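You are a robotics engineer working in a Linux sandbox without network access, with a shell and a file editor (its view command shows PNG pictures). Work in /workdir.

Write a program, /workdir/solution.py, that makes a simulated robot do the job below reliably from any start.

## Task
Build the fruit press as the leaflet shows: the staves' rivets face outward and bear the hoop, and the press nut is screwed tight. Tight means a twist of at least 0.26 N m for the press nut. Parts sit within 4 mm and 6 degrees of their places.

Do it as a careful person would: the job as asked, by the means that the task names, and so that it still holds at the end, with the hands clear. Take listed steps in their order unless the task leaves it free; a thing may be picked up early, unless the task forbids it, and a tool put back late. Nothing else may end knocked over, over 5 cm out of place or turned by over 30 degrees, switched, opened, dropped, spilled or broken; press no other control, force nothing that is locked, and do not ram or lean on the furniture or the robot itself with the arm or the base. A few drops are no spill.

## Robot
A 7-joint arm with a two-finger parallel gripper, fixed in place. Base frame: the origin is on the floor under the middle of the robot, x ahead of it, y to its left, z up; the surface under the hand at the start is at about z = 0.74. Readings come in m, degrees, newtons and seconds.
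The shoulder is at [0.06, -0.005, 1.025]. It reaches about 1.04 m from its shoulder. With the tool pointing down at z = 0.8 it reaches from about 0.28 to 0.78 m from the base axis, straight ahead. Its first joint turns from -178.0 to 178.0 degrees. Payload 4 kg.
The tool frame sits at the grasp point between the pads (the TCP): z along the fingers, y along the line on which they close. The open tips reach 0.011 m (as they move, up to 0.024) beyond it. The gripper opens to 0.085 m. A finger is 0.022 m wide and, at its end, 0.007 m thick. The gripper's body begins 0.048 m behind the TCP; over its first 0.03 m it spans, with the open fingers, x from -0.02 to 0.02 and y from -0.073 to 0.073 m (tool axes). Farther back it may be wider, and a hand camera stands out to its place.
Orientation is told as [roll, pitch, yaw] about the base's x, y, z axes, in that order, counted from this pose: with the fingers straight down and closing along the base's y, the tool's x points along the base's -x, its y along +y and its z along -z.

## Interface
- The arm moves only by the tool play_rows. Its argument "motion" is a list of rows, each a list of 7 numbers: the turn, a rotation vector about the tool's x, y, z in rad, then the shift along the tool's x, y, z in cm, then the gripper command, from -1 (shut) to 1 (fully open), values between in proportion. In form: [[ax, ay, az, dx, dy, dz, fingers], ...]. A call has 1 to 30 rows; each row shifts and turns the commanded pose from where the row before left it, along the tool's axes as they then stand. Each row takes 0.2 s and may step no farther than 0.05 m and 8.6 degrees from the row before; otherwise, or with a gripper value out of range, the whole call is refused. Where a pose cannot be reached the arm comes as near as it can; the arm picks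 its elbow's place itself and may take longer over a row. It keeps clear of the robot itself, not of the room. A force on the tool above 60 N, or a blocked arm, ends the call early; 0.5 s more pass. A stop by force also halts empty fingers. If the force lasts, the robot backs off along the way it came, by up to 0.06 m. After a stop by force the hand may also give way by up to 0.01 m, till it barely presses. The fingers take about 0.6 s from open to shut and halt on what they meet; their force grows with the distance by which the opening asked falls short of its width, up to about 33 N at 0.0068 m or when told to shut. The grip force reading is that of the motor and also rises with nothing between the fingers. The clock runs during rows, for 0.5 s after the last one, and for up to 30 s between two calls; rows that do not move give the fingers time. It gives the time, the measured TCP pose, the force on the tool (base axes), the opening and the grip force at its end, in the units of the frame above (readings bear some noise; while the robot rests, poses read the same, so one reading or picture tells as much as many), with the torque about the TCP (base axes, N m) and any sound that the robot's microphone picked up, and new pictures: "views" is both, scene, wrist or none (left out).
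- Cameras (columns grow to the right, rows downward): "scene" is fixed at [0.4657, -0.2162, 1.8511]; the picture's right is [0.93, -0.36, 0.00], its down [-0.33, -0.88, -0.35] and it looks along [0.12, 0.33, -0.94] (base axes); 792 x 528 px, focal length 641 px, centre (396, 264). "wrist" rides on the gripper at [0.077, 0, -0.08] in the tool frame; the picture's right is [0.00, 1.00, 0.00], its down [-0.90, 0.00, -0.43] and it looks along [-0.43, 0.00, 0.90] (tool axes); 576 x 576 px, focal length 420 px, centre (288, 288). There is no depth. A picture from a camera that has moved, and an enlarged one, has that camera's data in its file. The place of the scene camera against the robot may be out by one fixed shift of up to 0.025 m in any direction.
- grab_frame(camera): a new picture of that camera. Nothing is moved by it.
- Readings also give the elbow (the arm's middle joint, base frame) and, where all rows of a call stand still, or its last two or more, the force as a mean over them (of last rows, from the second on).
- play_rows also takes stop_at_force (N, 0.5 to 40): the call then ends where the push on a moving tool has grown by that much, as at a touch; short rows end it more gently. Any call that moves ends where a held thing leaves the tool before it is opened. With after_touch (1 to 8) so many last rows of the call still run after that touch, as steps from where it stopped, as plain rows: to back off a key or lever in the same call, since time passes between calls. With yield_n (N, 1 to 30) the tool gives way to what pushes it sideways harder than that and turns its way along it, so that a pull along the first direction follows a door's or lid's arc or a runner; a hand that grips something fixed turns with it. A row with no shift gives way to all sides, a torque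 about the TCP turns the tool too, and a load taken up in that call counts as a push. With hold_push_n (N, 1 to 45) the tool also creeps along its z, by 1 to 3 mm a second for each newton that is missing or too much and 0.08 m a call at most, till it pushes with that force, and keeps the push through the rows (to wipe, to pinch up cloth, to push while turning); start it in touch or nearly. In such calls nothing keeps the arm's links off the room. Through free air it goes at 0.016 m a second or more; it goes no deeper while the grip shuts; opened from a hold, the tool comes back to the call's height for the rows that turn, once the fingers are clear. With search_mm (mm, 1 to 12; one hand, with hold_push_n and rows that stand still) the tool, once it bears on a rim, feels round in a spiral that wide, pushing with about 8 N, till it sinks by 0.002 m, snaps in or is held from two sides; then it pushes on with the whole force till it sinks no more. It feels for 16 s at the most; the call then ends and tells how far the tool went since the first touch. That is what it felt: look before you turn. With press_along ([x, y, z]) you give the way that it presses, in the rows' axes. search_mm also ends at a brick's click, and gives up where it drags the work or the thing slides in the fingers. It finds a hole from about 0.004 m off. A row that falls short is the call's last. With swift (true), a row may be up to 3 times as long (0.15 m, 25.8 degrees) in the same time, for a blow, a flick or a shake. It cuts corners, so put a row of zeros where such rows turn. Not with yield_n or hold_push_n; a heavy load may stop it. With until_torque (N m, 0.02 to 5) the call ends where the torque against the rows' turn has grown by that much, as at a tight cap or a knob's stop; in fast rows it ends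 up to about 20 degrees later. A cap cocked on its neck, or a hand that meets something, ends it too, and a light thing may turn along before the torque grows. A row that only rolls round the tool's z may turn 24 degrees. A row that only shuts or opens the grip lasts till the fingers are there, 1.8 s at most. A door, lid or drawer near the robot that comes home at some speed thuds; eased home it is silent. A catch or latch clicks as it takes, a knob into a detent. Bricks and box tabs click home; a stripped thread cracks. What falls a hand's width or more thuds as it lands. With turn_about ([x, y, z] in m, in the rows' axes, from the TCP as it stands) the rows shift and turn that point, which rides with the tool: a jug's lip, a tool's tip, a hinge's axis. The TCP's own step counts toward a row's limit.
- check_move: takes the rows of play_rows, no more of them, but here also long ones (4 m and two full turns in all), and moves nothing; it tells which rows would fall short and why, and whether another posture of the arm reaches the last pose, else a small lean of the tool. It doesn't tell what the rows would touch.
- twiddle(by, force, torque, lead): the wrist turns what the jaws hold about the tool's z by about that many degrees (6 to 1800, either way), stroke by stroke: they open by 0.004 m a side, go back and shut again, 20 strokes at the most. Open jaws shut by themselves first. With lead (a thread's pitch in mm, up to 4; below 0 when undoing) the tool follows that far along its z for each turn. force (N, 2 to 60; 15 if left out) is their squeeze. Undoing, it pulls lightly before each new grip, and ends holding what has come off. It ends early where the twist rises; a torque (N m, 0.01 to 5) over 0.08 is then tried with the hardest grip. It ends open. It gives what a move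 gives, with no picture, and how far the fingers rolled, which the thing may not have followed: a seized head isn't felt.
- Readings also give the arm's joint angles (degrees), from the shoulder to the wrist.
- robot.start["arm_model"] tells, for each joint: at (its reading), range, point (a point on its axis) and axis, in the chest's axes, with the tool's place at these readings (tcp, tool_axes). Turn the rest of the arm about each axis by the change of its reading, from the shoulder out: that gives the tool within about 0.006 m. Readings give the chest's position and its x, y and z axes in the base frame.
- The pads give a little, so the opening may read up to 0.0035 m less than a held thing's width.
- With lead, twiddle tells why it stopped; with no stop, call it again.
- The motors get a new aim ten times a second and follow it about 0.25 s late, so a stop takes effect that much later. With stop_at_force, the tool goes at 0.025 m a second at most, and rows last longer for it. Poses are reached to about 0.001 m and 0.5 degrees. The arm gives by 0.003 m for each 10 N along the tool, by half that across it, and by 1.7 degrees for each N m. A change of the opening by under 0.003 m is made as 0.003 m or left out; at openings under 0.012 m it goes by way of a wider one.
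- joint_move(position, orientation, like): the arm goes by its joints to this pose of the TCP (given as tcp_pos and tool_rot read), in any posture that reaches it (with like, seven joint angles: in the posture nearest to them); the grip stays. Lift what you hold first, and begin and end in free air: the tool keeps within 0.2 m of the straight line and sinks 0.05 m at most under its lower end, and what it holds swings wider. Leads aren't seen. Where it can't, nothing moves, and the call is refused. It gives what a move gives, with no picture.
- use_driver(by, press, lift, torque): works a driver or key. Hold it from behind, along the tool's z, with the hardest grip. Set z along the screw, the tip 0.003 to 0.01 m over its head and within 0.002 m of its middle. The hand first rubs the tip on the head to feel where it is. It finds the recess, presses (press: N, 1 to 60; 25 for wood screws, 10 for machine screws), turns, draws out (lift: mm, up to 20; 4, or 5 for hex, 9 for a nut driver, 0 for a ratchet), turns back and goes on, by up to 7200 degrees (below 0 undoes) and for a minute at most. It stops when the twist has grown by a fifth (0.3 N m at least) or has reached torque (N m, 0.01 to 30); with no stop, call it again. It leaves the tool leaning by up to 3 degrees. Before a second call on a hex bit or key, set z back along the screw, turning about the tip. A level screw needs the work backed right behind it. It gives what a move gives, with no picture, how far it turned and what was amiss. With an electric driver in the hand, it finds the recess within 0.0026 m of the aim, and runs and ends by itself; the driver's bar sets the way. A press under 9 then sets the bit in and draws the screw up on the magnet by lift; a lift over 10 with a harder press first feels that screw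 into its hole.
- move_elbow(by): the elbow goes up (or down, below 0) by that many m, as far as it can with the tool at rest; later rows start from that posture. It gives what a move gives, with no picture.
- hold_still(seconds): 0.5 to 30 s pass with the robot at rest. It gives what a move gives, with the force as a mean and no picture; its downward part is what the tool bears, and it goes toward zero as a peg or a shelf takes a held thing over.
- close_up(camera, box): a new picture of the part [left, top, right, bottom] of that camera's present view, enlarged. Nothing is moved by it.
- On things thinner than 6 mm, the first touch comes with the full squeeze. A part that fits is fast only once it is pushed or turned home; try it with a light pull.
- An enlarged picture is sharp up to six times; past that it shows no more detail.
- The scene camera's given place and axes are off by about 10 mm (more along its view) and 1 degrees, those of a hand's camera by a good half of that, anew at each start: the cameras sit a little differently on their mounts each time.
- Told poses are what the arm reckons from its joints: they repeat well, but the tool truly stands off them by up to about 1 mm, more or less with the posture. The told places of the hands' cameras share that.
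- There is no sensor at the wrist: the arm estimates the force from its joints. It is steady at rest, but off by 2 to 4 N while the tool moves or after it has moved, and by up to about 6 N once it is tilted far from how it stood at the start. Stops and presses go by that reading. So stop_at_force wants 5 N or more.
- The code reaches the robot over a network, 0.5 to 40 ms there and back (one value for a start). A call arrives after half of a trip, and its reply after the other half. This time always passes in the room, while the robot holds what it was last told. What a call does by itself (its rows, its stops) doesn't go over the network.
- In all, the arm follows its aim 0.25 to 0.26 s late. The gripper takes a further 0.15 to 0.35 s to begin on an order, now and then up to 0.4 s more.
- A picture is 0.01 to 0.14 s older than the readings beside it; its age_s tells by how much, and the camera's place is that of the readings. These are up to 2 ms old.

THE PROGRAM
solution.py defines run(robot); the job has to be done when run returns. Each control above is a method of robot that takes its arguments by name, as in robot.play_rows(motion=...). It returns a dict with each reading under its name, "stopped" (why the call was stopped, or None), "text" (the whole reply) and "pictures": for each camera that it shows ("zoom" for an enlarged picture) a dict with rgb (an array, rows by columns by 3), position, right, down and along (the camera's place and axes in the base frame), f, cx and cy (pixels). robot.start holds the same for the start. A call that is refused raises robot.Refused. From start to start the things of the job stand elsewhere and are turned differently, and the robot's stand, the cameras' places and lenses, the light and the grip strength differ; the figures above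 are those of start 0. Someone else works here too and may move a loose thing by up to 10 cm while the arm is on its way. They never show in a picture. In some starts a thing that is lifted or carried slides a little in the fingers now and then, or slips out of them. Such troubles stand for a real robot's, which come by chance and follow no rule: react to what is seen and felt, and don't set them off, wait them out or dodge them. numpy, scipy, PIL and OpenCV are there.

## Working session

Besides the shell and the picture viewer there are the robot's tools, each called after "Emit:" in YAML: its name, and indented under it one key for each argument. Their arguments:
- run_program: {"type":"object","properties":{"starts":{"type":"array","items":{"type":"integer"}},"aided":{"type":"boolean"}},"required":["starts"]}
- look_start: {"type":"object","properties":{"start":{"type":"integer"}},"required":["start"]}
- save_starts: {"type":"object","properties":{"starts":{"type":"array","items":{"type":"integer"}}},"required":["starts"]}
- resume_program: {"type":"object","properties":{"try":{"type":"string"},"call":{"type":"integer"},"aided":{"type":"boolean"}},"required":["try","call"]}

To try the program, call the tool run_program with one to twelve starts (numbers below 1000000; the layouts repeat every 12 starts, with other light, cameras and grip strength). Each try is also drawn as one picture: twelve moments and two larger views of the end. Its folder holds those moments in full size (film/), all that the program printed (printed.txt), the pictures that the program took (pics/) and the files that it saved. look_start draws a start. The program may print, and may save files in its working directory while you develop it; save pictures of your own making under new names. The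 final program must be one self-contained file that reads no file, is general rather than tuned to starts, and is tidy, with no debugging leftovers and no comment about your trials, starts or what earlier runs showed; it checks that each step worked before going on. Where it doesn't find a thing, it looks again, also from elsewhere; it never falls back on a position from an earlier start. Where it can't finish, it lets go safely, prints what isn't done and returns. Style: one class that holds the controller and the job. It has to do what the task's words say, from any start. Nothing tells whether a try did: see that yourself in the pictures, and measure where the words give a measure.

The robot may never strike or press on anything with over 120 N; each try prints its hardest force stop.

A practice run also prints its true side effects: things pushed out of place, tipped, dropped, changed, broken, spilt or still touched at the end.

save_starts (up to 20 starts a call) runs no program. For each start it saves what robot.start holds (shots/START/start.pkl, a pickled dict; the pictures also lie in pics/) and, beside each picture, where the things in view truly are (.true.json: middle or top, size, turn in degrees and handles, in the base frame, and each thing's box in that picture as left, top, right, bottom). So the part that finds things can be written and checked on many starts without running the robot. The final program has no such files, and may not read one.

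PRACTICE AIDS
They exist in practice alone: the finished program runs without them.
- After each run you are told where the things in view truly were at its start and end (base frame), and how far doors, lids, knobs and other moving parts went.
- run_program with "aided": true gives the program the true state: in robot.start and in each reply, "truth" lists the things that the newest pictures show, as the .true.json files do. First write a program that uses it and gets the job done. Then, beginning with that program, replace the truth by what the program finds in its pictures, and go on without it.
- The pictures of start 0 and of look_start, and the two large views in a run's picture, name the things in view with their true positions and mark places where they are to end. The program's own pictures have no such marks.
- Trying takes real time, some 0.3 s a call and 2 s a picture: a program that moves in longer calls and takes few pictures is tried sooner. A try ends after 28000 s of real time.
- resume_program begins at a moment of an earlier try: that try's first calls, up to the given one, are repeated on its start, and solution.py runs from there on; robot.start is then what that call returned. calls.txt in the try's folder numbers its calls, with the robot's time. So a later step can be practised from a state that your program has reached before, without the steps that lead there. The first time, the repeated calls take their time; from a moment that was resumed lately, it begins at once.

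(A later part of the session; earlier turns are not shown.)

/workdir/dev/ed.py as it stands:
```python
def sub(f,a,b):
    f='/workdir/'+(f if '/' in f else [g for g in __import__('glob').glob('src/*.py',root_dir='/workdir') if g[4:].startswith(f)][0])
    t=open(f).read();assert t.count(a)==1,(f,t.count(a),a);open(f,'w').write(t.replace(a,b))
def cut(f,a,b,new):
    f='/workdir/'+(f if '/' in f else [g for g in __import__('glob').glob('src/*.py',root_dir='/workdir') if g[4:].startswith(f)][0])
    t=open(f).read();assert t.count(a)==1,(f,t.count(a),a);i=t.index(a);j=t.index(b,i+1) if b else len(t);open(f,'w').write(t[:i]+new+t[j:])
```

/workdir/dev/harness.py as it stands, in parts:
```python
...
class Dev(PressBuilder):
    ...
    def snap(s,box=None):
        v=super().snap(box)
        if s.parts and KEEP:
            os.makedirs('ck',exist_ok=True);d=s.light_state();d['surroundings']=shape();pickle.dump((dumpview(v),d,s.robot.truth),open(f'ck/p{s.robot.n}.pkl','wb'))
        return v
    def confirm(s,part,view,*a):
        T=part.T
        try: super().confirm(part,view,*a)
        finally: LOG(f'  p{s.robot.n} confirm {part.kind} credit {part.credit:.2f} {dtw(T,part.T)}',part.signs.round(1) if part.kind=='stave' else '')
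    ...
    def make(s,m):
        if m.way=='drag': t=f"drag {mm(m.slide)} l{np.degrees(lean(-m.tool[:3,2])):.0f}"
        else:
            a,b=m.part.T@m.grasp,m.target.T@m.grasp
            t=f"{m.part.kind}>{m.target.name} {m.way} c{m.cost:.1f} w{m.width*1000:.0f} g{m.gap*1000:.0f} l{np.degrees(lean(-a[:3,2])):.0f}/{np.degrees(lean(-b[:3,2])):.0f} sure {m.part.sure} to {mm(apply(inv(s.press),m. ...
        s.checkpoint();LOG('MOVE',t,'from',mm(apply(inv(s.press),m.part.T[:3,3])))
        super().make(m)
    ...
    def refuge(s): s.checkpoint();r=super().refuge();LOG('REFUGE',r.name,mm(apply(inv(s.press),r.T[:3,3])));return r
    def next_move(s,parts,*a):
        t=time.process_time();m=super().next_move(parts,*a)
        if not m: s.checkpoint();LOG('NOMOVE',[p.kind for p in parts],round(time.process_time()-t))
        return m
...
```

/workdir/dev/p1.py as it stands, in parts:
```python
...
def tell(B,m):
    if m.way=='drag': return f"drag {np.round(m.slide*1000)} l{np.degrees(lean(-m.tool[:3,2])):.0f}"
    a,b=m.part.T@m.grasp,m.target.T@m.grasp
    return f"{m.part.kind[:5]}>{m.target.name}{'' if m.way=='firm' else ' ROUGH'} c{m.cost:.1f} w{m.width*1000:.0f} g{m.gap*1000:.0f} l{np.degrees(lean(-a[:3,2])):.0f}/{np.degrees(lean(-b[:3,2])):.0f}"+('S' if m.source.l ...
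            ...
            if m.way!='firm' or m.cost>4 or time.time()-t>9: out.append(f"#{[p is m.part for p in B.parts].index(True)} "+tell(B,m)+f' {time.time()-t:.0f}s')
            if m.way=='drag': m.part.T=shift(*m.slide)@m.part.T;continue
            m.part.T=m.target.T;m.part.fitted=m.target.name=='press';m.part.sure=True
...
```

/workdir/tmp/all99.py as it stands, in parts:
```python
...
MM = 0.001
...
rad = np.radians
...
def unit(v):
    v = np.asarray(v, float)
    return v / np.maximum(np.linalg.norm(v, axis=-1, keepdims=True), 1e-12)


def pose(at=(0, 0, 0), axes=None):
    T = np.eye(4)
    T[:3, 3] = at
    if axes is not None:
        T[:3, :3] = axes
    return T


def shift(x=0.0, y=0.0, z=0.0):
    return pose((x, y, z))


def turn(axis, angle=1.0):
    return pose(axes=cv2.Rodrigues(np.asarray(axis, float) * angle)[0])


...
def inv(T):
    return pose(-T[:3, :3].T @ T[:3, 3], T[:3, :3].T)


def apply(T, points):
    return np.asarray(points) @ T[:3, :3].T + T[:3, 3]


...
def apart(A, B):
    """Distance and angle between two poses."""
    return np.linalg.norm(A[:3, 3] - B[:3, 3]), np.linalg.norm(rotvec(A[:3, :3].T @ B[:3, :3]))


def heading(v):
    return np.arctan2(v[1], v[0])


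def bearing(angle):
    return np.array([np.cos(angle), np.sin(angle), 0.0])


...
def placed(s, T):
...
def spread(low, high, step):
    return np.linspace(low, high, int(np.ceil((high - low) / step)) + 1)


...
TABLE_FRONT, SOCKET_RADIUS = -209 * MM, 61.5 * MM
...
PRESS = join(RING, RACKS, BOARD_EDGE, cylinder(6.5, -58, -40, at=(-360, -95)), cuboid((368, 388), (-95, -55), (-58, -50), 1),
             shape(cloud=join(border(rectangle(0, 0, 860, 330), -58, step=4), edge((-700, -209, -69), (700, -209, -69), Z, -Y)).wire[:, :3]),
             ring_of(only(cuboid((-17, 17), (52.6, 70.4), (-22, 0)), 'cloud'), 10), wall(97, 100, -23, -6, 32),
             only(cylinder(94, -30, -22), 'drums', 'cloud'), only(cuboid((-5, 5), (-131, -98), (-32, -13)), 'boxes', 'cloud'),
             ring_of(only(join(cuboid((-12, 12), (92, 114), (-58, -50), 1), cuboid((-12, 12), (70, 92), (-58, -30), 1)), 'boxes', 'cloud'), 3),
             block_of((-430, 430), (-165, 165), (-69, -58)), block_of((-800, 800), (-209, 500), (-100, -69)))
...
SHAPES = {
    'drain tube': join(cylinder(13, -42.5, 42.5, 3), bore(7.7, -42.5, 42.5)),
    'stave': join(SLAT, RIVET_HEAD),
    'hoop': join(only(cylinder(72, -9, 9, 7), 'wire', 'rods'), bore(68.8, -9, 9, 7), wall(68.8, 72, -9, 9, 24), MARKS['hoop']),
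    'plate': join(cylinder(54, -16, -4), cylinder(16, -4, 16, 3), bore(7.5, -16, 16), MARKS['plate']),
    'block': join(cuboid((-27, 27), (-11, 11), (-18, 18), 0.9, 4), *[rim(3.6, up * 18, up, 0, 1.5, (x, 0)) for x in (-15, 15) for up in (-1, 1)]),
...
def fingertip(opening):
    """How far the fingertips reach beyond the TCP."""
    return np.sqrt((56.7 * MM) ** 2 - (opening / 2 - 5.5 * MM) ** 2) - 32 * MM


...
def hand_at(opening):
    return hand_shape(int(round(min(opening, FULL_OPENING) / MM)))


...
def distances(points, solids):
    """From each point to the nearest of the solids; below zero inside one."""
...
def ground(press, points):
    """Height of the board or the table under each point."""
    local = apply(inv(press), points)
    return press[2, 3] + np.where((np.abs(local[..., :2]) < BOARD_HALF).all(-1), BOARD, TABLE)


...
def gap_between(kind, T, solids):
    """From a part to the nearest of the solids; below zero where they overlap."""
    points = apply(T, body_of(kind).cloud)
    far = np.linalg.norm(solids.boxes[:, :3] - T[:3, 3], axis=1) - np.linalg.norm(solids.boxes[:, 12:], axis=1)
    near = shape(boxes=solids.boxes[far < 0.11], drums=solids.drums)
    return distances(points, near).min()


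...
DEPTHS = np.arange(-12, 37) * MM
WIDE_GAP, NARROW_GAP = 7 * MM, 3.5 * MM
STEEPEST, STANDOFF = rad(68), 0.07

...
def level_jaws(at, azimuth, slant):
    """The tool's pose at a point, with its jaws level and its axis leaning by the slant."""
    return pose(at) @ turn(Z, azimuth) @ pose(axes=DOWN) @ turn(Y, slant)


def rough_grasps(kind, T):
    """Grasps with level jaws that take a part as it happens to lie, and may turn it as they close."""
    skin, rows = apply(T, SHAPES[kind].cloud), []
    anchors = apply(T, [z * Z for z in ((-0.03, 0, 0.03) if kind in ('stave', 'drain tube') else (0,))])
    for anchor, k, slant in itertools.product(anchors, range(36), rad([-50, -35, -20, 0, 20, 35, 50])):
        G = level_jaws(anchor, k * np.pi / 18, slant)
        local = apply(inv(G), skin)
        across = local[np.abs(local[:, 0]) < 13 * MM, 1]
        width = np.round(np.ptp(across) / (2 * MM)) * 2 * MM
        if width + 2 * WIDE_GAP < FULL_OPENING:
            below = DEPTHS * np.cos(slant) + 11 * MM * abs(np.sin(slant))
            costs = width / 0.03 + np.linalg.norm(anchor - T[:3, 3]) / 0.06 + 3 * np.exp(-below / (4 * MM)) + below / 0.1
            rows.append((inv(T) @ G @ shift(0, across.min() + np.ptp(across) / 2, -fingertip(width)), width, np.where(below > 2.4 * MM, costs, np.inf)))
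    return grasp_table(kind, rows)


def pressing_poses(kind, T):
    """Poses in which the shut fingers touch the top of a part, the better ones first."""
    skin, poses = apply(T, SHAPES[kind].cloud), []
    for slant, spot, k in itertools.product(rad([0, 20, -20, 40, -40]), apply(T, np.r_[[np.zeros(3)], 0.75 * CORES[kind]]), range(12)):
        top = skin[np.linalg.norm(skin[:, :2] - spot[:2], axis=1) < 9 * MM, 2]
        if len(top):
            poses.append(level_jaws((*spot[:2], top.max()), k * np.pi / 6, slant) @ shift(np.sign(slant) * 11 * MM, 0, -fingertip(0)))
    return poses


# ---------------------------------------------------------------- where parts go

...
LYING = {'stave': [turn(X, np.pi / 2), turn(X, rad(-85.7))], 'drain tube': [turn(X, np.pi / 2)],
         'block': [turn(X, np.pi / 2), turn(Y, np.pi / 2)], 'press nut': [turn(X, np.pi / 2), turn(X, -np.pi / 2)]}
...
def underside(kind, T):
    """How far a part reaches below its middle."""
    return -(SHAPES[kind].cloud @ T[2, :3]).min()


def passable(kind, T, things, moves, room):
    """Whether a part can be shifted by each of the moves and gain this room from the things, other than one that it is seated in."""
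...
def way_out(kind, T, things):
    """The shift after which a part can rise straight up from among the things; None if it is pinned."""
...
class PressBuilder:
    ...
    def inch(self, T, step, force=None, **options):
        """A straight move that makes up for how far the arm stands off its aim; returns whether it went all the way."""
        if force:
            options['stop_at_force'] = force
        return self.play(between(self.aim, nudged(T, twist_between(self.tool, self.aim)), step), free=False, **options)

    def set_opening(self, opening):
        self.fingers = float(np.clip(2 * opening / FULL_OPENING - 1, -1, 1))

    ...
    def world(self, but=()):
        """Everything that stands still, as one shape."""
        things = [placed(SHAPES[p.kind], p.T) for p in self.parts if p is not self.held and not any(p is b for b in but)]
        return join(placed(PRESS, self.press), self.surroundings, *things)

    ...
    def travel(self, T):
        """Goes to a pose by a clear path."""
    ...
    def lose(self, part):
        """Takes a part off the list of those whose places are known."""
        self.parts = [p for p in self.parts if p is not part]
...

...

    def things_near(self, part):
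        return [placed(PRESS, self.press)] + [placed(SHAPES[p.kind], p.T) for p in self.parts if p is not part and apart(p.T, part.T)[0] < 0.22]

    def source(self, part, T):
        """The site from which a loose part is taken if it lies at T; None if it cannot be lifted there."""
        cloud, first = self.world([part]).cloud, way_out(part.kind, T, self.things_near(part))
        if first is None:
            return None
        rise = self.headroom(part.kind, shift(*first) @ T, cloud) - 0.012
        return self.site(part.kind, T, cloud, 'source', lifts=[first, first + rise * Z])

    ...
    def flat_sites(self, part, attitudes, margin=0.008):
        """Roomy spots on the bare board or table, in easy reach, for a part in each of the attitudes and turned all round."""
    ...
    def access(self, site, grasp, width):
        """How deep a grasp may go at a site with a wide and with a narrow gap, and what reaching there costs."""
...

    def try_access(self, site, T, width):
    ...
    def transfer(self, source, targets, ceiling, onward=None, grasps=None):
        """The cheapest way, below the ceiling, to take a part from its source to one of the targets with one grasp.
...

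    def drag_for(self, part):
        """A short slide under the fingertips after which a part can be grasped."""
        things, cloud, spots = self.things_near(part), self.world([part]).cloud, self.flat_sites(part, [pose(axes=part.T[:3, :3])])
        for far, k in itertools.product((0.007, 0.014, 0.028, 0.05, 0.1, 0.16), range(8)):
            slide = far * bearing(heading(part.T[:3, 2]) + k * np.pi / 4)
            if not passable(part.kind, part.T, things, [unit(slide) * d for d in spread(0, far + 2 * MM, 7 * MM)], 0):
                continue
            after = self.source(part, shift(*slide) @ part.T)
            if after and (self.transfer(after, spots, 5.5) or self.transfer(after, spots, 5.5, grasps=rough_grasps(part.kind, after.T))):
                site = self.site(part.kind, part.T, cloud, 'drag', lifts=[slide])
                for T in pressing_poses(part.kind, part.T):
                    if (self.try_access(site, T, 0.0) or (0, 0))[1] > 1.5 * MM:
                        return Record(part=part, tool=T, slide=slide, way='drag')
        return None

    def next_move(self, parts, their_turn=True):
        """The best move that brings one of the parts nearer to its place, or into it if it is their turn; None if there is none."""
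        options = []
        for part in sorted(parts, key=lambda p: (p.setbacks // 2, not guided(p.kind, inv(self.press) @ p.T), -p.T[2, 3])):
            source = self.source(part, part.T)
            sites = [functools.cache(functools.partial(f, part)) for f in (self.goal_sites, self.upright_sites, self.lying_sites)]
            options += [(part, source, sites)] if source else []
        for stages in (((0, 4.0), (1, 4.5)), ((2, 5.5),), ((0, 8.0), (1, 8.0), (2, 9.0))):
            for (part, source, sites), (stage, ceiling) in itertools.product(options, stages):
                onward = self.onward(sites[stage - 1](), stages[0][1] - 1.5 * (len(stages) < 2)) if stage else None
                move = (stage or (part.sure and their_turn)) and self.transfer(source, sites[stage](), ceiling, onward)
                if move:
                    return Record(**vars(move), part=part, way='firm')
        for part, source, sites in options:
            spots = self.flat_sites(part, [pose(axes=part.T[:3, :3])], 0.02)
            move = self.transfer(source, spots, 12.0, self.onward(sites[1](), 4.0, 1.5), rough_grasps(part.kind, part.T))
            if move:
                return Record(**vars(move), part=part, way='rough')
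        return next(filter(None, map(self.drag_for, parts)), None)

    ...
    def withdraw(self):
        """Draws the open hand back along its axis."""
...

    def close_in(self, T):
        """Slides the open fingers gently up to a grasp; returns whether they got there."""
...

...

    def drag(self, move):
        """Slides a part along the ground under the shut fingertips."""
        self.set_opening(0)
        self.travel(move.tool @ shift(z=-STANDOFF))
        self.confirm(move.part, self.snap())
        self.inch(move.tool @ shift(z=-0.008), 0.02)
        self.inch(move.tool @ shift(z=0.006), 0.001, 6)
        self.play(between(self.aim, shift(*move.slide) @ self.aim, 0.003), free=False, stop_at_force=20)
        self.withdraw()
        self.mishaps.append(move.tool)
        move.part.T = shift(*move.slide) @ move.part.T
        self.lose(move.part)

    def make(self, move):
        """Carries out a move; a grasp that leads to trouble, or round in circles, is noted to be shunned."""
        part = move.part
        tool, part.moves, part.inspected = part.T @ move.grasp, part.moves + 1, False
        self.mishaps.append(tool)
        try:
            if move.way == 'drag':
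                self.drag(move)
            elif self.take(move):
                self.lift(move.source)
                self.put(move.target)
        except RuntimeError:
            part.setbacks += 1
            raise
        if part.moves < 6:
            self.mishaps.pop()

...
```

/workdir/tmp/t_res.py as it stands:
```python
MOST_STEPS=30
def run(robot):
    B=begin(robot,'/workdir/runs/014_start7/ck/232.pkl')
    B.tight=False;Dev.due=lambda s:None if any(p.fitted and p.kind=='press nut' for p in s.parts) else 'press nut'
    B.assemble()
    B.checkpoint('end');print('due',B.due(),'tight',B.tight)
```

View /workdir/tmp/m.png

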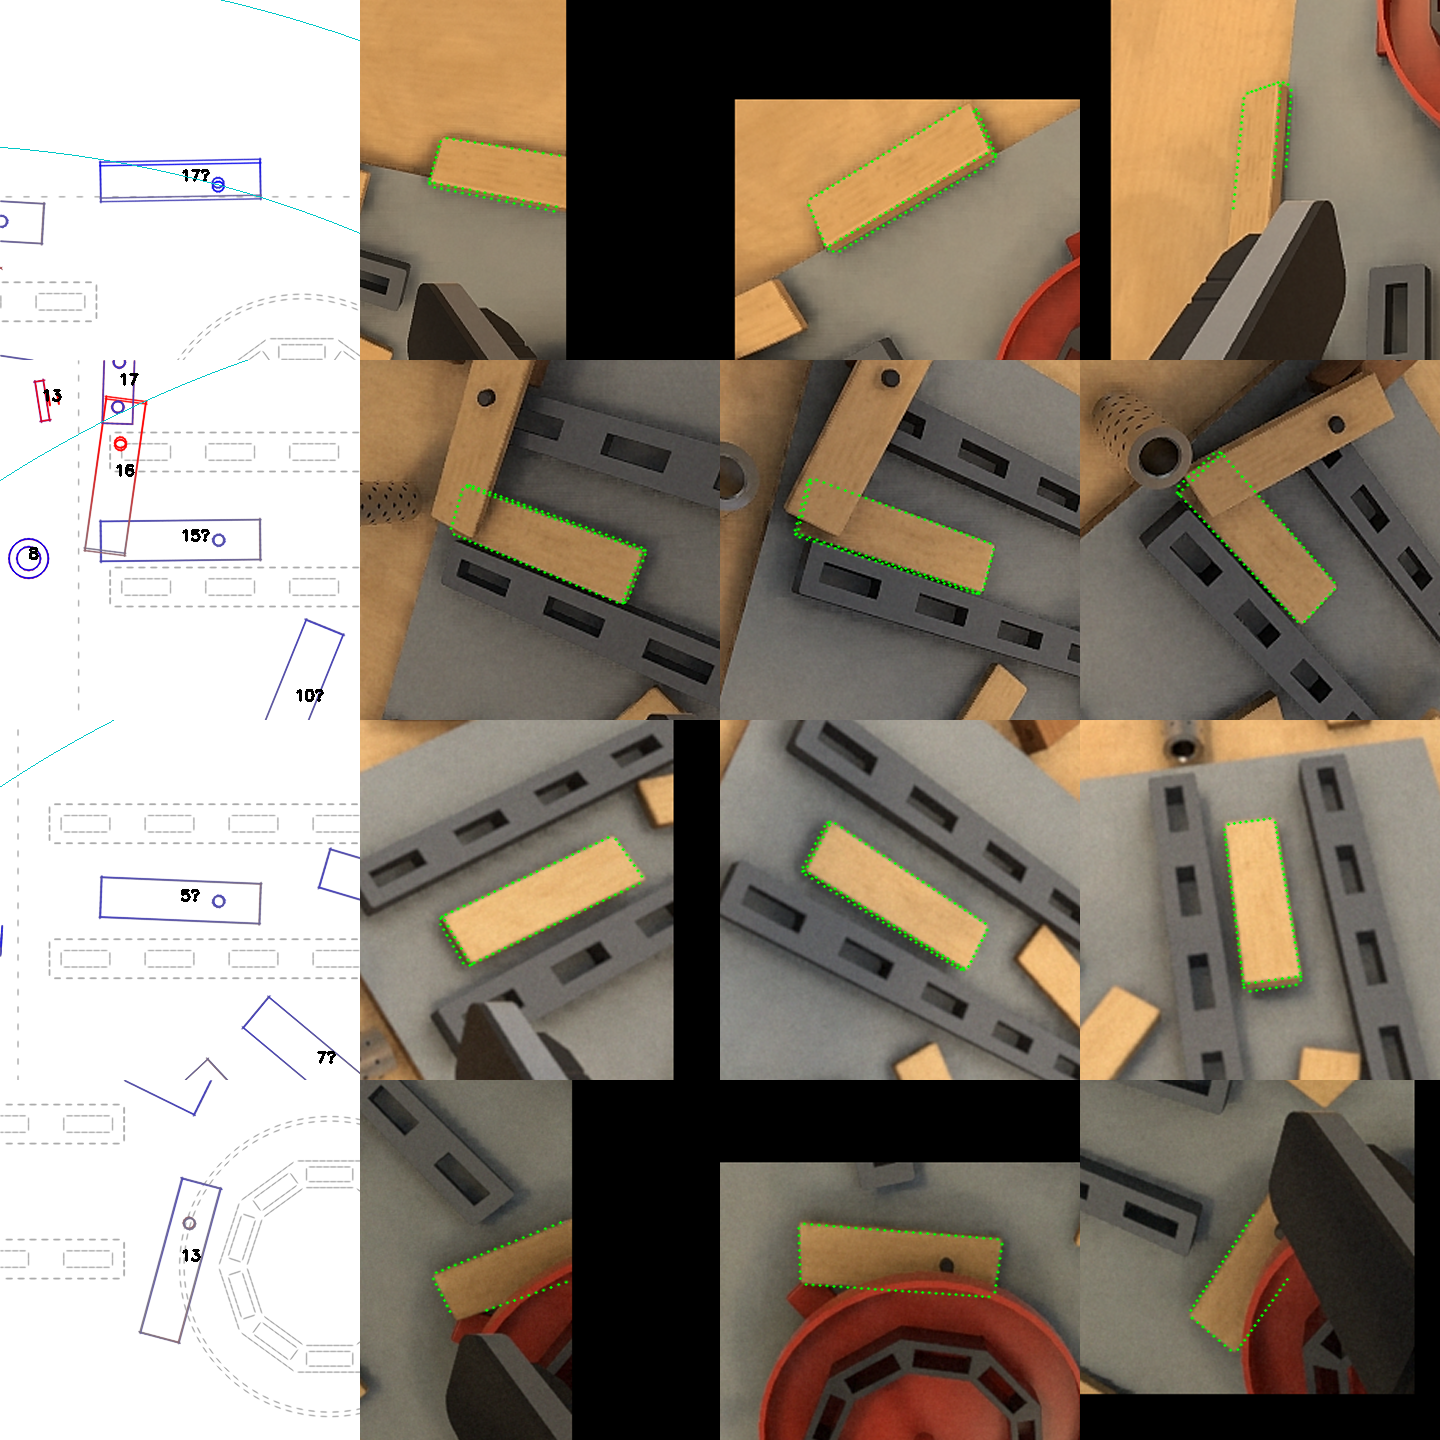

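```bash
cd /workdir/dev; cat ed.py; cat > ../tmp/e1.py <<'E'
from ed import *
cut('45','def pressing_poses(kind, T):','# ---------------------------------------------------------------- where parts go','''def pushing_poses(kind, T, way):
    """Poses, the better ones first, from which the shut fingertips can push a part this way after a short run-up."""
    skin = apply(T, SHAPES[kind].cloud)
    lane = skin[np.abs((skin - T[:3, 3]) @ np.cross(Z, way)) < 8 * MM]
    behind = (lane - T[:3, 3]) @ way
    rear, top = T[:3, 3] + way * behind.min(), lane[behind < behind.min() + 5 * MM, 2].max()
    heights = (min(top - 7 * MM, skin[:, 2].min() + 8 * MM), top - 4 * MM)
    for oblique, height, slant, k in itertools.product((0, 0.5), heights, rad([0, 20, -20, 40, -40]), range(4)):
        tool = level_jaws((*rear[:2], height + 11 * MM * abs(np.sin(slant))), heading(way) + (k + oblique) * np.pi / 2, slant) @ shift(z=-fingertip(0))
        while distances(apply(inv(tool), skin), hand_at(0)).min() < RUN_UP:
            tool = shift(*-way * MM) @ tool
        yield tool


''')
sub('45','STEEPEST, STANDOFF = rad(68), 0.07','STEEPEST, STANDOFF, RUN_UP = rad(68), 0.07, 4 * MM')
sub('45','''        across = local[np.abs(local[:, 0]) < 13 * MM, 1]
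''','''        lane = np.abs(local[:, 0]) < 13 * MM
        across = local[lane, 1]
''')
sub('45','''            below = DEPTHS * np.cos(slant) + 11 * MM * abs(np.sin(slant))
''','''            lower_side = min(skin[lane][side > side.max() - 3 * MM, 2].mean() for side in (across, -across))
            below = DEPTHS * np.cos(slant) + 11 * MM * abs(np.sin(slant)) + min(lower_side - anchor[2] + MM, 0)
''')
cut('55','    def drag_for(self, part):','    def next_move(','''    def after_slide(self, part, slide, things):
        """The site from which a part can be taken once it has slid along the ground; None if it cannot get there."""
        T = shift(*slide) @ part.T
        on_the_way = [slide * share for share in spread(0, 1, 7 * MM / np.linalg.norm(slide))]
        if apply(inv(self.press), T[:3, 3])[1] < TABLE_FRONT + 0.03 or not passable(part.kind, part.T, things, on_the_way, 0):
            return None
        if part.kind == 'stave':
            R = LYING['stave'][int(T[2, 1] < 0)]
            flat = shift(*T[:2, 3], ground(self.press, T[:3, 3]) + underside('stave', R)) @ turn(Z, heading(T[:3, 2]) - heading(R[:3, 2])) @ R
            T = flat if min(gap_between('stave', flat, s) for s in things) > -MM else T
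        return self.source(part, T)

    def push_for(self, part):
        """A push along the ground after which a part can be grasped."""
        things, cloud = self.things_near(part, 0.35), self.world([part]).cloud
        spots = self.flat_sites(part, LYING['stave'] if part.kind == 'stave' else [pose(axes=part.T[:3, :3])])
        length = heading(max(part.T[:3, 2], part.T[:3, 0], key=lambda axis: abs(axis[2]) < 0.7))
        for oblique, far, k in itertools.product((0, 0.5), (0.008, 0.016, 0.03, 0.05, 0.075, 0.11, 0.16), range(4)):
            way = bearing(length + (k + oblique) * np.pi / 2)
            afters = [self.after_slide(part, way * (far + more), things) for more in (0, 0.1 * far + 2 * MM)]
            if all(afters):
                site = self.site(part.kind, part.T, cloud, 'push', lifts=[way * (1.05 * far + MM + RUN_UP)])
                fits = ((self.try_access(site, T, 0.0), T) for T in pushing_poses(part.kind, part.T, way))
                if all(self.transfer(after, spots, 5.0) or self.transfer(after, spots, 4.0, grasps=rough_grasps(part.kind, after.T)) for after in afters):
                    tool = next((T for access, T in fits if access and access[1] >= 0 and access[2] < 1.5), None)
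                    if tool is not None:
                        return Record(part=part, grasp=inv(part.T) @ tool, slide=site.lifts[0], target=afters[0], way='push')
        return None

''')
sub('55','''    def things_near(self, part):
        return [placed(PRESS, self.press)] + [placed(SHAPES[p.kind], p.T) for p in self.parts if p is not part and apart(p.T, part.T)[0] < 0.22]
''','''    def things_near(self, part, reach):
        return [placed(PRESS, self.press)] + [placed(SHAPES[p.kind], p.T) for p in self.parts if p is not part and apart(p.T, part.T)[0] < reach]
''')
sub('55','way_out(part.kind, T, self.things_near(part))','way_out(part.kind, T, self.things_near(part, 0.22 + apart(T, part.T)[0]))')
sub('55','map(self.drag_for, parts)','map(self.push_for, parts)')
cut('60','    def drag(self, move):','    def make(self, move):','''    def push(self, move):
        """Slides a part along the ground with the shut fingertips."""
        part, planned = move.part, move.part.T @ move.grasp
        self.set_opening(0)
        self.travel(planned @ shift(z=-STANDOFF))
        before = part.T
        self.confirm(part, self.snap())
        if apart(before, part.T)[0] > 2.5 * MM:
            return
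        arrived = self.close_in(shift(*(part.T - before)[:3, 3]) @ planned)
        if arrived:
            self.inch(shift(*move.slide) @ self.tool, 0.003, 11)
            self.inch(shift(*-RUN_UP * unit(move.slide)) @ self.tool, 0.002)
            part.T = move.target.T
        self.withdraw()
        self.lose(part)
        if not arrived:
            raise RuntimeError(f'the fingers met something beside the {part.kind}')

''')
sub('60','''            if move.way == 'drag':
                self.drag(move)''','''            if move.way == 'push':
                self.push(move)''')
E
cp ../tmp/e1.py e1.py; python3 e1.py; rm e1.py
sed -i "s/m.way=='drag'/m.way=='push'/g; s/lean(-m.tool\[:3,2\])/lean(-(m.part.T@m.grasp)[:3,2])/; s/f\"drag {np.round(m.slide\*1000)}/f\"push {np.round(m.slide@B.press[:3,:3]*1000)}/; s/m.part.T=shift(\*m.slide)@m.part.T;continue/m.part.T=m.target.T;continue/" p1.py
sed -i "s/m.way=='drag'/m.way=='push'/g; s/lean(-m.tool\[:3,2\])/lean(-(m.part.T@m.grasp)[:3,2])/; s/f\"drag {mm(m.slide)}/f\"push {mm(m.slide@s.press[:3,:3])}/" harness.py
export OMP_NUM_THREADS=1; (python3 p1.py 1 4 > ../tmp/o1 2>&1 &  python3 p1.py 6 11 > ../tmp/o2 2>&1; wait; cat ../tmp/o1 ../tmp/o2)
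```

```text
def sub(f,a,b):
    f='/workdir/'+(f if '/' in f else [g for g in __import__('glob').glob('src/*.py',root_dir='/workdir') if g[4:].startswith(f)][0])
    t=open(f).read();assert t.count(a)==1,(f,t.count(a),a);open(f,'w').write(t.replace(a,b))
def cut(f,a,b,new):
    f='/workdir/'+(f if '/' in f else [g for g in __import__('glob').glob('src/*.py',root_dir='/workdir') if g[4:].startswith(f)][0])
    t=open(f).read();assert t.count(a)==1,(f,t.count(a),a);i=t.index(a);j=t.index(b,i+1) if b else len(t);open(f,'w').write(t[:i]+new+t[j:])
1 31 62s #12 stave>rack c4.2 w30 g7 l40/45 2s | #17 push [-1. 36. -0.] l20 17s | #17 stave>flat ROUGH c3.5 w36 g7 l20/20 3s
4 30 52s #15 push [-22.  -0.  -0.] l0 6s | #15 stave>flat ROUGH c3.7 w46 g7 l0/0 4s
6 36 91s #10 stave>flat c4.5 w30 g4 l35/34 3s | #5 push [-84.   3.   0.] l0 22s | #9 block>flat ROUGH c3.1 w54 g7 l20/20 3s
11 30 50s #13 push [ -4. -13.   0.] l40 4s | #13 stave>flat c4.5 w30 g7 l42/45S 2s
```

```bash
cd /workdir; ls runs | tail -8; ls runs/021_start7 | head -20; tail -30 runs/021_start7/printed.txt; cat dev/st.py dev/sum.sh dev/seg.sh dev/res.sh; df -h /workdir | tail -1; du -sh runs
```

```text
017_start7
018_start7
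019_start7
020_start7
021_start10
021_start2
021_start3
021_start7
calls.txt
ck
log.txt
printed.txt
solution.py
Setback: the stave is not where it was
Setback: the stave is not where it was
Setback: the stave has slid too far in the fingers
due None tight True
import re,sys,glob,numpy as np
for run in sys.argv[1:]:
  for f in sorted(glob.glob(f'/workdir/runs/{run}*/log.txt')):
    mv='';ends=[];probes=[];k=0
    print('==',f.split('/')[-2])
    for l in open(f):
        if l.startswith('MOVE') or l.startswith('REFUGE'): mv=' '.join(l.split()[1:7]);k=0
        m=re.match(r'\s+p(\d+) hold credit (\S+) (\[.*?\]) (\[.*?\])',l)
        if m:
            c=float(m[2]);r=eval(m[3]);t=eval(m[4])
            if c<.68 or abs(r[1])>2.2 or max(map(abs,t))>2.2: print('  ',m[1],mv,'|',c,r,t)
        if 'sight' in l: k+=1
        m=re.match(r'\s+bring -3.0 -> (\[.*?\]) (\[.*?\])',l)
        if m: ends.append(eval(m[2])[2]);probes.append(k)
    print('  ends',sorted(ends));print('  probes',probes)
grep -E 'MOVE|TROUBLE|SEARCH|INSPECT|REFUGE|NOMOVE|stock|end|Traceback' /workdir/runs/$1/log.txt | cut -c1-${2:-170} | uniq -c | sed 's/^ *1 //' 
# seg.sh RUN FROM TO : log between two call numbers
awk -v a=$2 -v b=$3 '{ if (match($0,/^ *[#p]([0-9]+)/)) {s=substr($0,RSTART,RLENGTH); gsub(/[^0-9]/,"",s); n=s+0} if ($1=="CHECKPOINT") n=$2; if (n>=a && n<=b) print }' /workdir/runs/$1/log.txt | cut -c1-${4:-150}
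# res.sh RUN CALL [STEPS] [python to run first] : build a dev solution that resumes from a checkpoint
cd /workdir; d=$(ls -d runs/$1*); 
cat > tmp/t_res.py <<EOT
MOST_STEPS=${3:-110}
def run(robot):
    B=begin(robot,'/workdir/$d/ck/$2.pkl')
    $4
    B.assemble()
    B.checkpoint('end');print('due',B.due(),'tight',B.tight)
EOT
python3 dev/build.py 99 dev/harness.py tmp/t_res.py; echo $d
/dev/vda        252G  3.3G   78G   4% /
1.6G	runs
```

```bash
cd /workdir; cat src/30_vision.py src/32_search.py src/34_find.py
```

```text
# ---------------------------------------------------------------- pictures

def make_view(picture, eye, hand=None, grey=0.0):
    """A picture with its camera's pose; hand holds the solids that ride along in front of the camera."""
    light = np.log(picture['rgb'].astype(np.float32) + 20.0)
    return Record(rgb=picture['rgb'], light=cv2.GaussianBlur(light, (0, 0), 0.7), f=picture['f'], eye=eye,
                  centre=np.array([picture['cx'], picture['cy']]) - 0.5, size=np.array(picture['rgb'].shape[1::-1]),
                  hand=hand or shape(), grey=grey, maps={})


def camera_pose(picture):
    return frame(picture['position'], picture['along'], picture['right'])


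def project(view, points):
    local = (np.asarray(points) - view.eye[:3, 3]) @ view.eye[:3, :3]
    depth = np.maximum(local[..., 2], 1e-3)
    return local[..., :2] / depth[..., None] * view.f + view.centre, depth


def rays(view, pixels):
    flat = (np.asarray(pixels, float) - view.centre) / view.f
    return unit(np.concatenate([flat, np.ones(flat.shape[:-1] + (1,))], -1)) @ view.eye[:3, :3].T


def on_level(view, pixels, z):
    d = rays(view, pixels)
    return view.eye[:3, 3] + d * ((z - view.eye[2, 3]) / np.minimum(d[..., 2], -1e-3))[..., None]


def within(view, pixels, margin=2):
    return ((pixels >= margin) & (pixels <= view.size - 1 - margin)).all(-1)


def zoom_box(view, point, radius):
    """The square of a picture that holds a ball of this radius round the point."""
    pixel, depth = project(view, point)
    half = int(np.clip(radius * view.f / depth, 50, view.size.min() // 2))
    u, v = np.clip(np.round(pixel), half, view.size - half)
    return [int(u - half), int(v - half), int(u + half), int(v + half)]


def sample(image, pixels):
    flat = np.asarray(pixels, np.float32).reshape(-1, 2)
    grid = np.pad(flat, ((0, -len(flat) % 256 or 256), (0, 0))).reshape(-1, 256, 2)
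    values = cv2.remap(image, grid, None, cv2.INTER_LINEAR, borderMode=cv2.BORDER_REPLICATE)
    return values.reshape((-1,) + image.shape[2:])[:len(flat)].reshape(np.shape(pixels)[:-1] + image.shape[2:])


def hidden(points, eye, solids, skin=0.5 * MM):
    """Which points have one of the solids, less its outer skin, between them and the eye."""
    out = np.zeros(len(points), bool)
    if not len(points):
        return out
    d = points - eye
    axis = unit(d.mean(0))
    cone, depth = np.arccos(np.clip(unit(d) @ axis, -1, 1)).max(), np.linalg.norm(d, axis=1).max()

    def in_line(centres, radii):
        far = np.linalg.norm(centres - eye, axis=1)
        off = np.arccos(np.clip((centres - eye) @ axis / far, -1, 1))
        return (far - radii < depth) & ((far < radii) | (off < cone + np.arcsin(np.minimum(radii / far, 1))))

    boxes = solids.boxes[in_line(solids.boxes[:, :3], np.linalg.norm(solids.boxes[:, 12:], axis=1))]
    if len(boxes):
        axes, half = boxes[:, 3:12].reshape(-1, 3, 3), boxes[:, 12:, None] - skin
        start = axes @ (eye - boxes[:, :3])[:, :, None]
        along = axes @ d.T + 1e-12
        a, b = (-half - start) / along, (half - start) / along
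        out |= (np.maximum(np.minimum(a, b).max(1), 0) < np.minimum(np.maximum(a, b).min(1), 1)).any(0)
    for drum in solids.drums[in_line(solids.drums[:, :3], np.linalg.norm(solids.drums[:, 6:], axis=1))]:
        start, z, half, radius = eye - drum[:3], drum[3:6], drum[6] - skin, drum[7] - skin
        sz, dz = start @ z, d @ z + 1e-12
        a, b, c = dot(d, d) - dz * dz + 1e-12, d @ start - sz * dz, start @ start - sz * sz - radius * radius
        root = np.sqrt(np.maximum(b * b - a * c, 0))
        t0, t1 = (-half - sz) / dz, (half - sz) / dz
        out |= np.maximum(np.maximum((-b - root) / a, np.minimum(t0, t1)), 0) < np.minimum(np.minimum((-b + root) / a, np.maximum(t0, t1)), 1)
    return out


def outline(s, eye):
    """The edge points of a shape that face the eye, their tangents, and the way to an edge's brighter side if known."""
    p, t, n1, n2, rounding = s.wire[:, :3], s.wire[:, 3:6], s.wire[:, 6:9], s.wire[:, 9:12], s.wire[:, 12:]
    look = unit(eye - p)
    f1, f2 = dot(look, n1), dot(look, n2)
    crease = np.minimum(f1, f2) > 0.08
    side = unit(np.cross(t, look))
    side *= np.sign(dot(side, n1 + n2))[:, None]
    bulge = np.where(crease[:, None], unit(n1 + n2), side)
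    higher = (n1[:, 2] - n2[:, 2]) * crease
    brighter = (n1 - n2) * (np.sign(higher) * (np.abs(higher) > 0.5))[:, None]
    keep = np.maximum(f1, f2) > 0.12
    points, tangents = [(p + rounding * bulge)[keep]], [t[keep]]
    for rod in s.rods:
        length = np.linalg.norm(rod[3:6] - rod[:3])
        axis, count = (rod[3:6] - rod[:3]) / length, max(2, int(length / (5 * MM)))
        off = eye - rod[:3] - axis * ((eye - rod[:3]) @ axis)
        if np.linalg.norm(off) > max(1.2 * rod[6], 0.2 * np.linalg.norm(eye - rod[:3])):
            near = rod[6] / np.linalg.norm(off)
            for sign in (-1, 1):
                out = unit(off) * near + sign * np.cross(axis, unit(off)) * np.sqrt(1 - near * near)
                points.append(rod[:3] + rod[6] * out + np.outer((np.arange(count) + 0.5) / count * length, axis))
                tangents.append(np.tile(axis, (count, 1)))
    for ball in s.balls:
        axes = frame(ball[:3], eye - ball[:3], (0.3, 0.5, 0.01))[:3, :3]
        radial = np.array([axes @ bearing(a) for a in np.arange(12) * np.pi / 6])
        points.append(ball[:3] + ball[3] * radial)
        tangents.append(np.cross(axes[:, 2], radial))
    points, tangents = np.concatenate(points), np.concatenate(tangents)
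    return points, tangents, np.pad(brighter[keep], ((0, len(points) - keep.sum()), (0, 0)))


def trace(s, view, blockers=None):
    """Where the visible edges of a placed shape lie in a view."""
    eye = view.eye[:3, 3]
    points, tangents, brighter = outline(s, eye)
    pixels, depth = project(view, points)
    keep = within(view, pixels, 4) & (depth > 0.03)
    keep[keep] = ~hidden(points[keep], eye, s)
    keep[keep] = ~hidden(points[keep], eye, view.hand, -2 * MM)
    if blockers is not None:
        keep[keep] = ~hidden(points[keep], eye, blockers)
    points, pixels, depth = points[keep], pixels[keep], depth[keep]
    along = unit(project(view, points + tangents[keep] * 1e-4)[0] - pixels)
    across = np.c_[-along[:, 1], along[:, 0]]
    sign = np.sign(np.round(dot(project(view, points + brighter[keep] * 1e-3)[0] - pixels, across), 6))
    return Record(points=points, pixels=pixels, along=along, across=across, sign=sign, scale=view.f / depth)


def edge_profiles(view, t, offsets):
    """Edge strength (0 to 1) across each traced point, at offsets given in pixels."""
    span = np.clip(0.8 * MM * t.scale, 1.0, 3.0)[:, None]
    steps = np.r_[offsets[0] - 1, offsets, offsets[-1] + 1]
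    centre = t.pixels[:, None] + t.across[:, None] * steps[None, :, None]
    strips = sample(view.light, np.stack([centre + (t.along * span * k)[:, None] for k in (-2, -1, 0, 1, 2)]))
    slopes = strips[:, :, 2:] - strips[:, :, :-2]
    slope = slopes.mean(0)
    grey = slope.mean(-1)
    size = np.sqrt(grey ** 2 + 4 * slope.var(-1)) - 0.5 * slopes.mean(-1).std(0)
    size = np.maximum(size, 0) * np.where(grey * t.sign[:, None] < 0, 0.4, 1.0)
    return size / (size + 0.06)


def nearest_edges(view, t, reach):
    """For each traced point: how far across it (m) the likeliest edge lies, and how clear that edge is."""
    width = max(2.5, reach * np.median(t.scale))
    offsets = np.arange(-int(width) - 2, int(width) + 3, dtype=float)
    strength = edge_profiles(view, t, offsets)
    middle = strength[:, 1:-1]
    peaks = middle * (middle >= strength[:, :-2]) * (middle > strength[:, 2:])
    best = np.argmax(peaks * np.exp(-0.5 * (offsets[1:-1] / width) ** 2), 1)
    rows = np.arange(len(best))
    left, top, right = (strength[rows, best + k] / (1 - strength[rows, best + k]) for k in range(3))
    fine = np.clip(0.5 * (right - left) / np.maximum(2 * top - left - right, 1e-6), -0.5, 0.5)
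    return (offsets[best + 1] + fine) / t.scale, peaks[rows, best]


def ways_across(view, t):
    """The directions in space in which a shift moves each traced point across its edge."""
    return np.c_[t.across, -dot(t.across, (t.pixels - view.centre) / view.f)] @ view.eye[:3, :3].T


def edge_pulls(s, view, reach, blockers=None):
    """Traced points, the world directions in which their edges were found, the distances and the edges' clearness."""
    t = trace(s, view, blockers)
    if len(t.points) < 3:
        return np.zeros((0, 3)), np.zeros((0, 3)), np.zeros(0), np.zeros(0)
    return t.points, ways_across(view, t), *nearest_edges(view, t, reach)


def robust_solve(J, misses, weights, stiffness, target, scale):
    """Least squares with a pull of each unknown toward its target; misses beyond the scale count less and less."""
    x = np.zeros(J.shape[1])
    for width in (2 * scale, scale, scale, scale):
        w = weights / (1 + ((misses - J @ x) / width) ** 2) ** 2 / scale ** 2
        x = np.linalg.solve((J.T * w) @ J + np.diag(stiffness), J.T @ (w * misses) + stiffness * target)
    return x


def fit(s, T, views, reaches=(3, 2, 1.2, 0.8), blockers=None, give=(0.3, 0.3, 0.3, 0.02, 0.02, 0.02), slack=0.3 * MM):
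    """Moves a shape from the pose T till its edges lie on those of the views.

    reaches: how far (mm) each round looks for edges; give: how freely it turns about and shifts along x, y, z;
    slack: how far each camera's place may be out. Returns the pose and the share of the edges that were found."""
    start, found = T, 0.0
    s = only(s, 'wire', 'rods', 'balls', 'boxes', 'drums')
    for reach in reaches:
        here = placed(s, T)
        pulls = [p for p in (edge_pulls(here, view, reach * MM, blockers) for view in views) if len(p[0])]
        if not pulls:
            return T, 0.0
        points, ways, misses, clear = (np.concatenate(column) for column in zip(*pulls))
        owner = np.repeat(np.arange(len(pulls)), [len(p[0]) for p in pulls])
        shifts = np.zeros((len(points), len(pulls), 3))
        shifts[np.arange(len(points)), owner] = ways
        J = np.c_[np.cross(points - T[:3, 3], ways), ways, shifts.reshape(len(points), -1)]
        back = np.r_[rotvec(start[:3, :3] @ T[:3, :3].T), start[:3, 3] - T[:3, 3], np.zeros(3 * len(pulls))]
        stiffness = np.r_[give, [slack] * 3 * len(pulls)] ** -2.0
        x = robust_solve(J, misses, clear ** 2, stiffness, back, 0.5 * reach * MM)
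        T = nudged(T, x[:6])
        found = np.mean(np.minimum(clear / 0.5, 1) * np.exp(-0.5 * ((misses - J @ x) / (0.6 * MM)) ** 2))
    return T, found


def hand_mask(view):
    """True where the hand does not cover the picture."""
    if 'free' not in view.maps:
        grid = np.stack(np.meshgrid(np.arange(3, view.size[0], 6), np.arange(3, view.size[1], 6)), -1)
        covered = hidden(view.eye[:3, 3] + 3.0 * rays(view, grid).reshape(-1, 3), view.eye[:3, 3], view.hand, -2 * MM)
        covered = cv2.dilate(covered.reshape(grid.shape[:2]).astype(np.uint8), np.ones((3, 3), np.uint8))
        view.maps['free'] = cv2.resize(1 - covered, tuple(view.size), interpolation=cv2.INTER_NEAREST)
    return view.maps['free']


def edge_field(view, blur):
    """Thinned edges as (cos, sin) of twice their normal's angle, weighted by clearness and spread by blur pixels."""
    if 'edges' not in view.maps:
        smooth = cv2.GaussianBlur(view.light, (0, 0), 0.6)
        grey = smooth.mean(2, keepdims=True)
        channels = np.concatenate([grey, 1.15 * (smooth - grey)], 2)
        gx, gy = (cv2.Sobel(channels, cv2.CV_32F, *order, scale=0.25) for order in ((1, 0), (0, 1)))
        field = cv2.GaussianBlur(np.stack([dot(gx, gx) - dot(gy, gy), 2 * dot(gx, gy)], -1), (0, 0), 0.7)
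        size = np.sqrt(np.hypot(field[..., 0], field[..., 1]))
        angle = np.arctan2(field[..., 1], field[..., 0]) / 2
        grid = np.stack(np.meshgrid(*[np.arange(n, dtype=np.float32) for n in view.size]), -1)
        step = np.stack([np.cos(angle), np.sin(angle)], -1)
        ridge = (size >= sample(size, grid + step)) & (size > sample(size, grid - step))
        clear = np.maximum(size - 1.5 * np.median(size), 0)
        weight = ridge * hand_mask(view) * clear / (clear + 0.03) / np.abs(step).max(-1) / (size ** 2 + 1e-9)
        view.maps['edges'] = (field * weight[..., None]).astype(np.float16)
    blur = max(1, round(blur))
    if blur not in view.maps:
        field = cv2.GaussianBlur(view.maps['edges'].astype(np.float32), (0, 0), blur) * np.float32(2.5 * blur)
        view.maps[blur] = field / np.maximum(np.hypot(field[..., :1], field[..., 1:]), 1)
    return view.maps[blur]


def support(view, points, tangents, tolerance):
    """How well an edge of the picture runs through each point along its tangent (0 to 1), and whether it is in view."""
    pixels, depth = project(view, points)
    along = project(view, points + tangents * 1e-3)[0] - pixels
    seen = within(view, pixels) & (sample(hand_mask(view), pixels) > 0)
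    if not seen.any():
        return np.zeros(seen.shape), seen
    field = sample(edge_field(view, tolerance * view.f / np.median(depth[seen][::7])), pixels)
    x, y = along[..., 0], along[..., 1]
    agree = np.maximum(field[..., 0] * (y * y - x * x) - field[..., 1] * 2 * x * y, 0) / (x * x + y * y + 1e-12)
    return seen * agree ** 3 / (dot(field, field) + 1e-6), seen


def rate(s, T, views, twists, tolerance, blockers=None, samples=70):
    """Edge support of a shape at T nudged by each of the twists."""
    here = placed(only(s, 'wire', 'rods', 'balls', 'boxes', 'drums'), T)
    turns = Rotation.from_rotvec(twists[:, :3]).as_matrix().transpose(0, 2, 1)
    total, count = np.zeros(len(twists)), np.full(len(twists), 10.0)
    for view in views:
        eye = view.eye[:3, 3]
        points, tangents, _ = outline(here, eye)
        keep = ~hidden(points, eye, here)
        if blockers is not None:
            keep[keep] = ~hidden(points[keep], eye, blockers)
        keep = np.flatnonzero(keep)[::max(1, keep.sum() // samples)]
        if len(keep):
            value, seen = support(view, (points[keep] - T[:3, 3]) @ turns + T[:3, 3] + twists[:, None, 3:], tangents[keep] @ turns, tolerance)
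            total, count = total + value.sum(1), count + seen.sum(1)
    return total / count


def twist_grid(rx=(0,), ry=(0,), rz=(0,), x=(0,), y=(0,), z=(0,)):
    return np.stack(np.meshgrid(rx, ry, rz, x, y, z), -1).reshape(-1, 6).astype(float)


def best_of(s, T, views, twists, tolerance, blockers=None):
    scores = np.concatenate([rate(s, T, views, twists[i:i + 4000], tolerance, blockers) for i in range(0, len(twists), 4000)])
    return nudged(T, twists[np.argmax(scores)]), scores.max()


def steps(limit, step):
    return np.arange(-round(limit / step), round(limit / step) + 1) * step


LEVEL = (1e-5, 1e-5, 0.3, 0.02, 0.02, 0.02)


def find_ring(view, T, radius):
    """The socket ring's pose in one view, up to a tenth of a turn, searched for within a radius of T."""
    coarse = join(rim(98.5, -6, step=14), rim(72, 0, step=14), rim(53.5, 0, step=14))
    T, _ = best_of(coarse, T, [view], twist_grid(x=steps(radius, 0.004), y=steps(radius, 0.004), z=steps(0.015, 0.015)), 0.003)
    toward = unit(view.eye[:3, 3] - T[:3, 3])
    twists = twist_grid(rz=rad(steps(18, 3)), x=steps(0.006, 0.002), y=steps(0.006, 0.002), z=steps(0.024, 0.006))
    twists[:, 3:] += np.outer(twists[:, 5], toward - Z)
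    T, _ = best_of(RING, T, [view], twists, 0.0012)
    return fit(RING, T, [view], (2, 1.5, 1.2, 1.0, 0.8, 0.8), give=(0.02, 0.02) + LEVEL[2:], slack=1e-6)


def calibrate(s, T, views, mount, reaches):
    """Finds the camera's true mount on the hand and the level pose T of a shape that all the views show."""
    for reach in reaches:
        here, rows, misses, weights = placed(s, T), [], [], []
        for i, view in enumerate(views):
            view.eye = view.tool @ mount
            points, ways, miss, clear = edge_pulls(here, view, reach * MM)
            shifts = np.zeros((len(points), len(views), 3))
            shifts[:, i] = ways
            axes = view.eye[:3, :3]
            rows.append(np.c_[np.cross(points - T[:3, 3], ways), ways, -np.cross(points - view.eye[:3, 3], ways) @ axes,
                              -ways @ axes, shifts.reshape(len(points), 3 * len(views))])
            misses.append(miss)
            weights.append(clear ** 2)
        stiffness = np.r_[LEVEL, [0.02] * 3, [0.01] * 3, [0.25 * MM] * 3 * len(views)] ** -2.0
        x = robust_solve(np.concatenate(rows), np.concatenate(misses), np.concatenate(weights), stiffness, 0, 0.5 * reach * MM)
        T, mount = nudged(T, x[:6]), mount @ nudged(np.eye(4), x[6:12])
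    for view in views:
        view.eye = view.tool @ mount
        view.maps.clear()
    return T, mount


def rough_mount(views, rings, mount):
    """The mount under which the ring, found in each view alone, comes to lie in one place; and that place."""
    rows = [np.c_[np.eye(3), -view.eye[:3, :3]] for view in views]
    prior = np.c_[np.zeros((3, 3)), 0.05 * np.eye(3)]
    x = np.linalg.lstsq(np.concatenate(rows + [prior]), np.concatenate([ring[:3, 3] for ring in rings] + [np.zeros(3)]), rcond=None)[0]
    yaw = np.angle(sum(np.exp(10j * heading(ring[:3, 0])) for ring in rings)) / 10
    return pose(x[:3]) @ turn(Z, yaw), mount @ shift(*x[3:])


# ---------------------------------------------------------------- finding things

TABLE_GUESS = 0.74


def red_places(view, z):
    """Middles of the red patches in a view, taken to be at the height z, the largest first."""
    red, green, blue = np.moveaxis(view.light, 2, 0)
    mask = cv2.morphologyEx((red - green > 0.62).astype(np.uint8), cv2.MORPH_CLOSE, np.ones((9, 9), np.uint8))
    _, _, stats, middles = cv2.connectedComponentsWithStats(mask)
    places = [on_level(view, middles[i], z) for i in np.argsort(-stats[:, 4]) if i and stats[i, 4] > 100]
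    return [p for p in places if 0.35 < np.hypot(p[0], p[1]) < 0.85][:3]


def unexplored(press):
    """A lid over all that may stand about before it has been looked at: high beyond the board, low over it."""
    away = heading(press[:3, 3])
    spots = np.array([(x, y) for x in steps(0.45, 0.015) for y in steps(0.7, 0.015)])
    height = np.where(spots[:, 0] > 0.2, 0.3, 0.13) + TABLE
    return shape(cloud=apply(pose(press[:3, 3]) @ turn(Z, away), np.c_[spots, height]))
```

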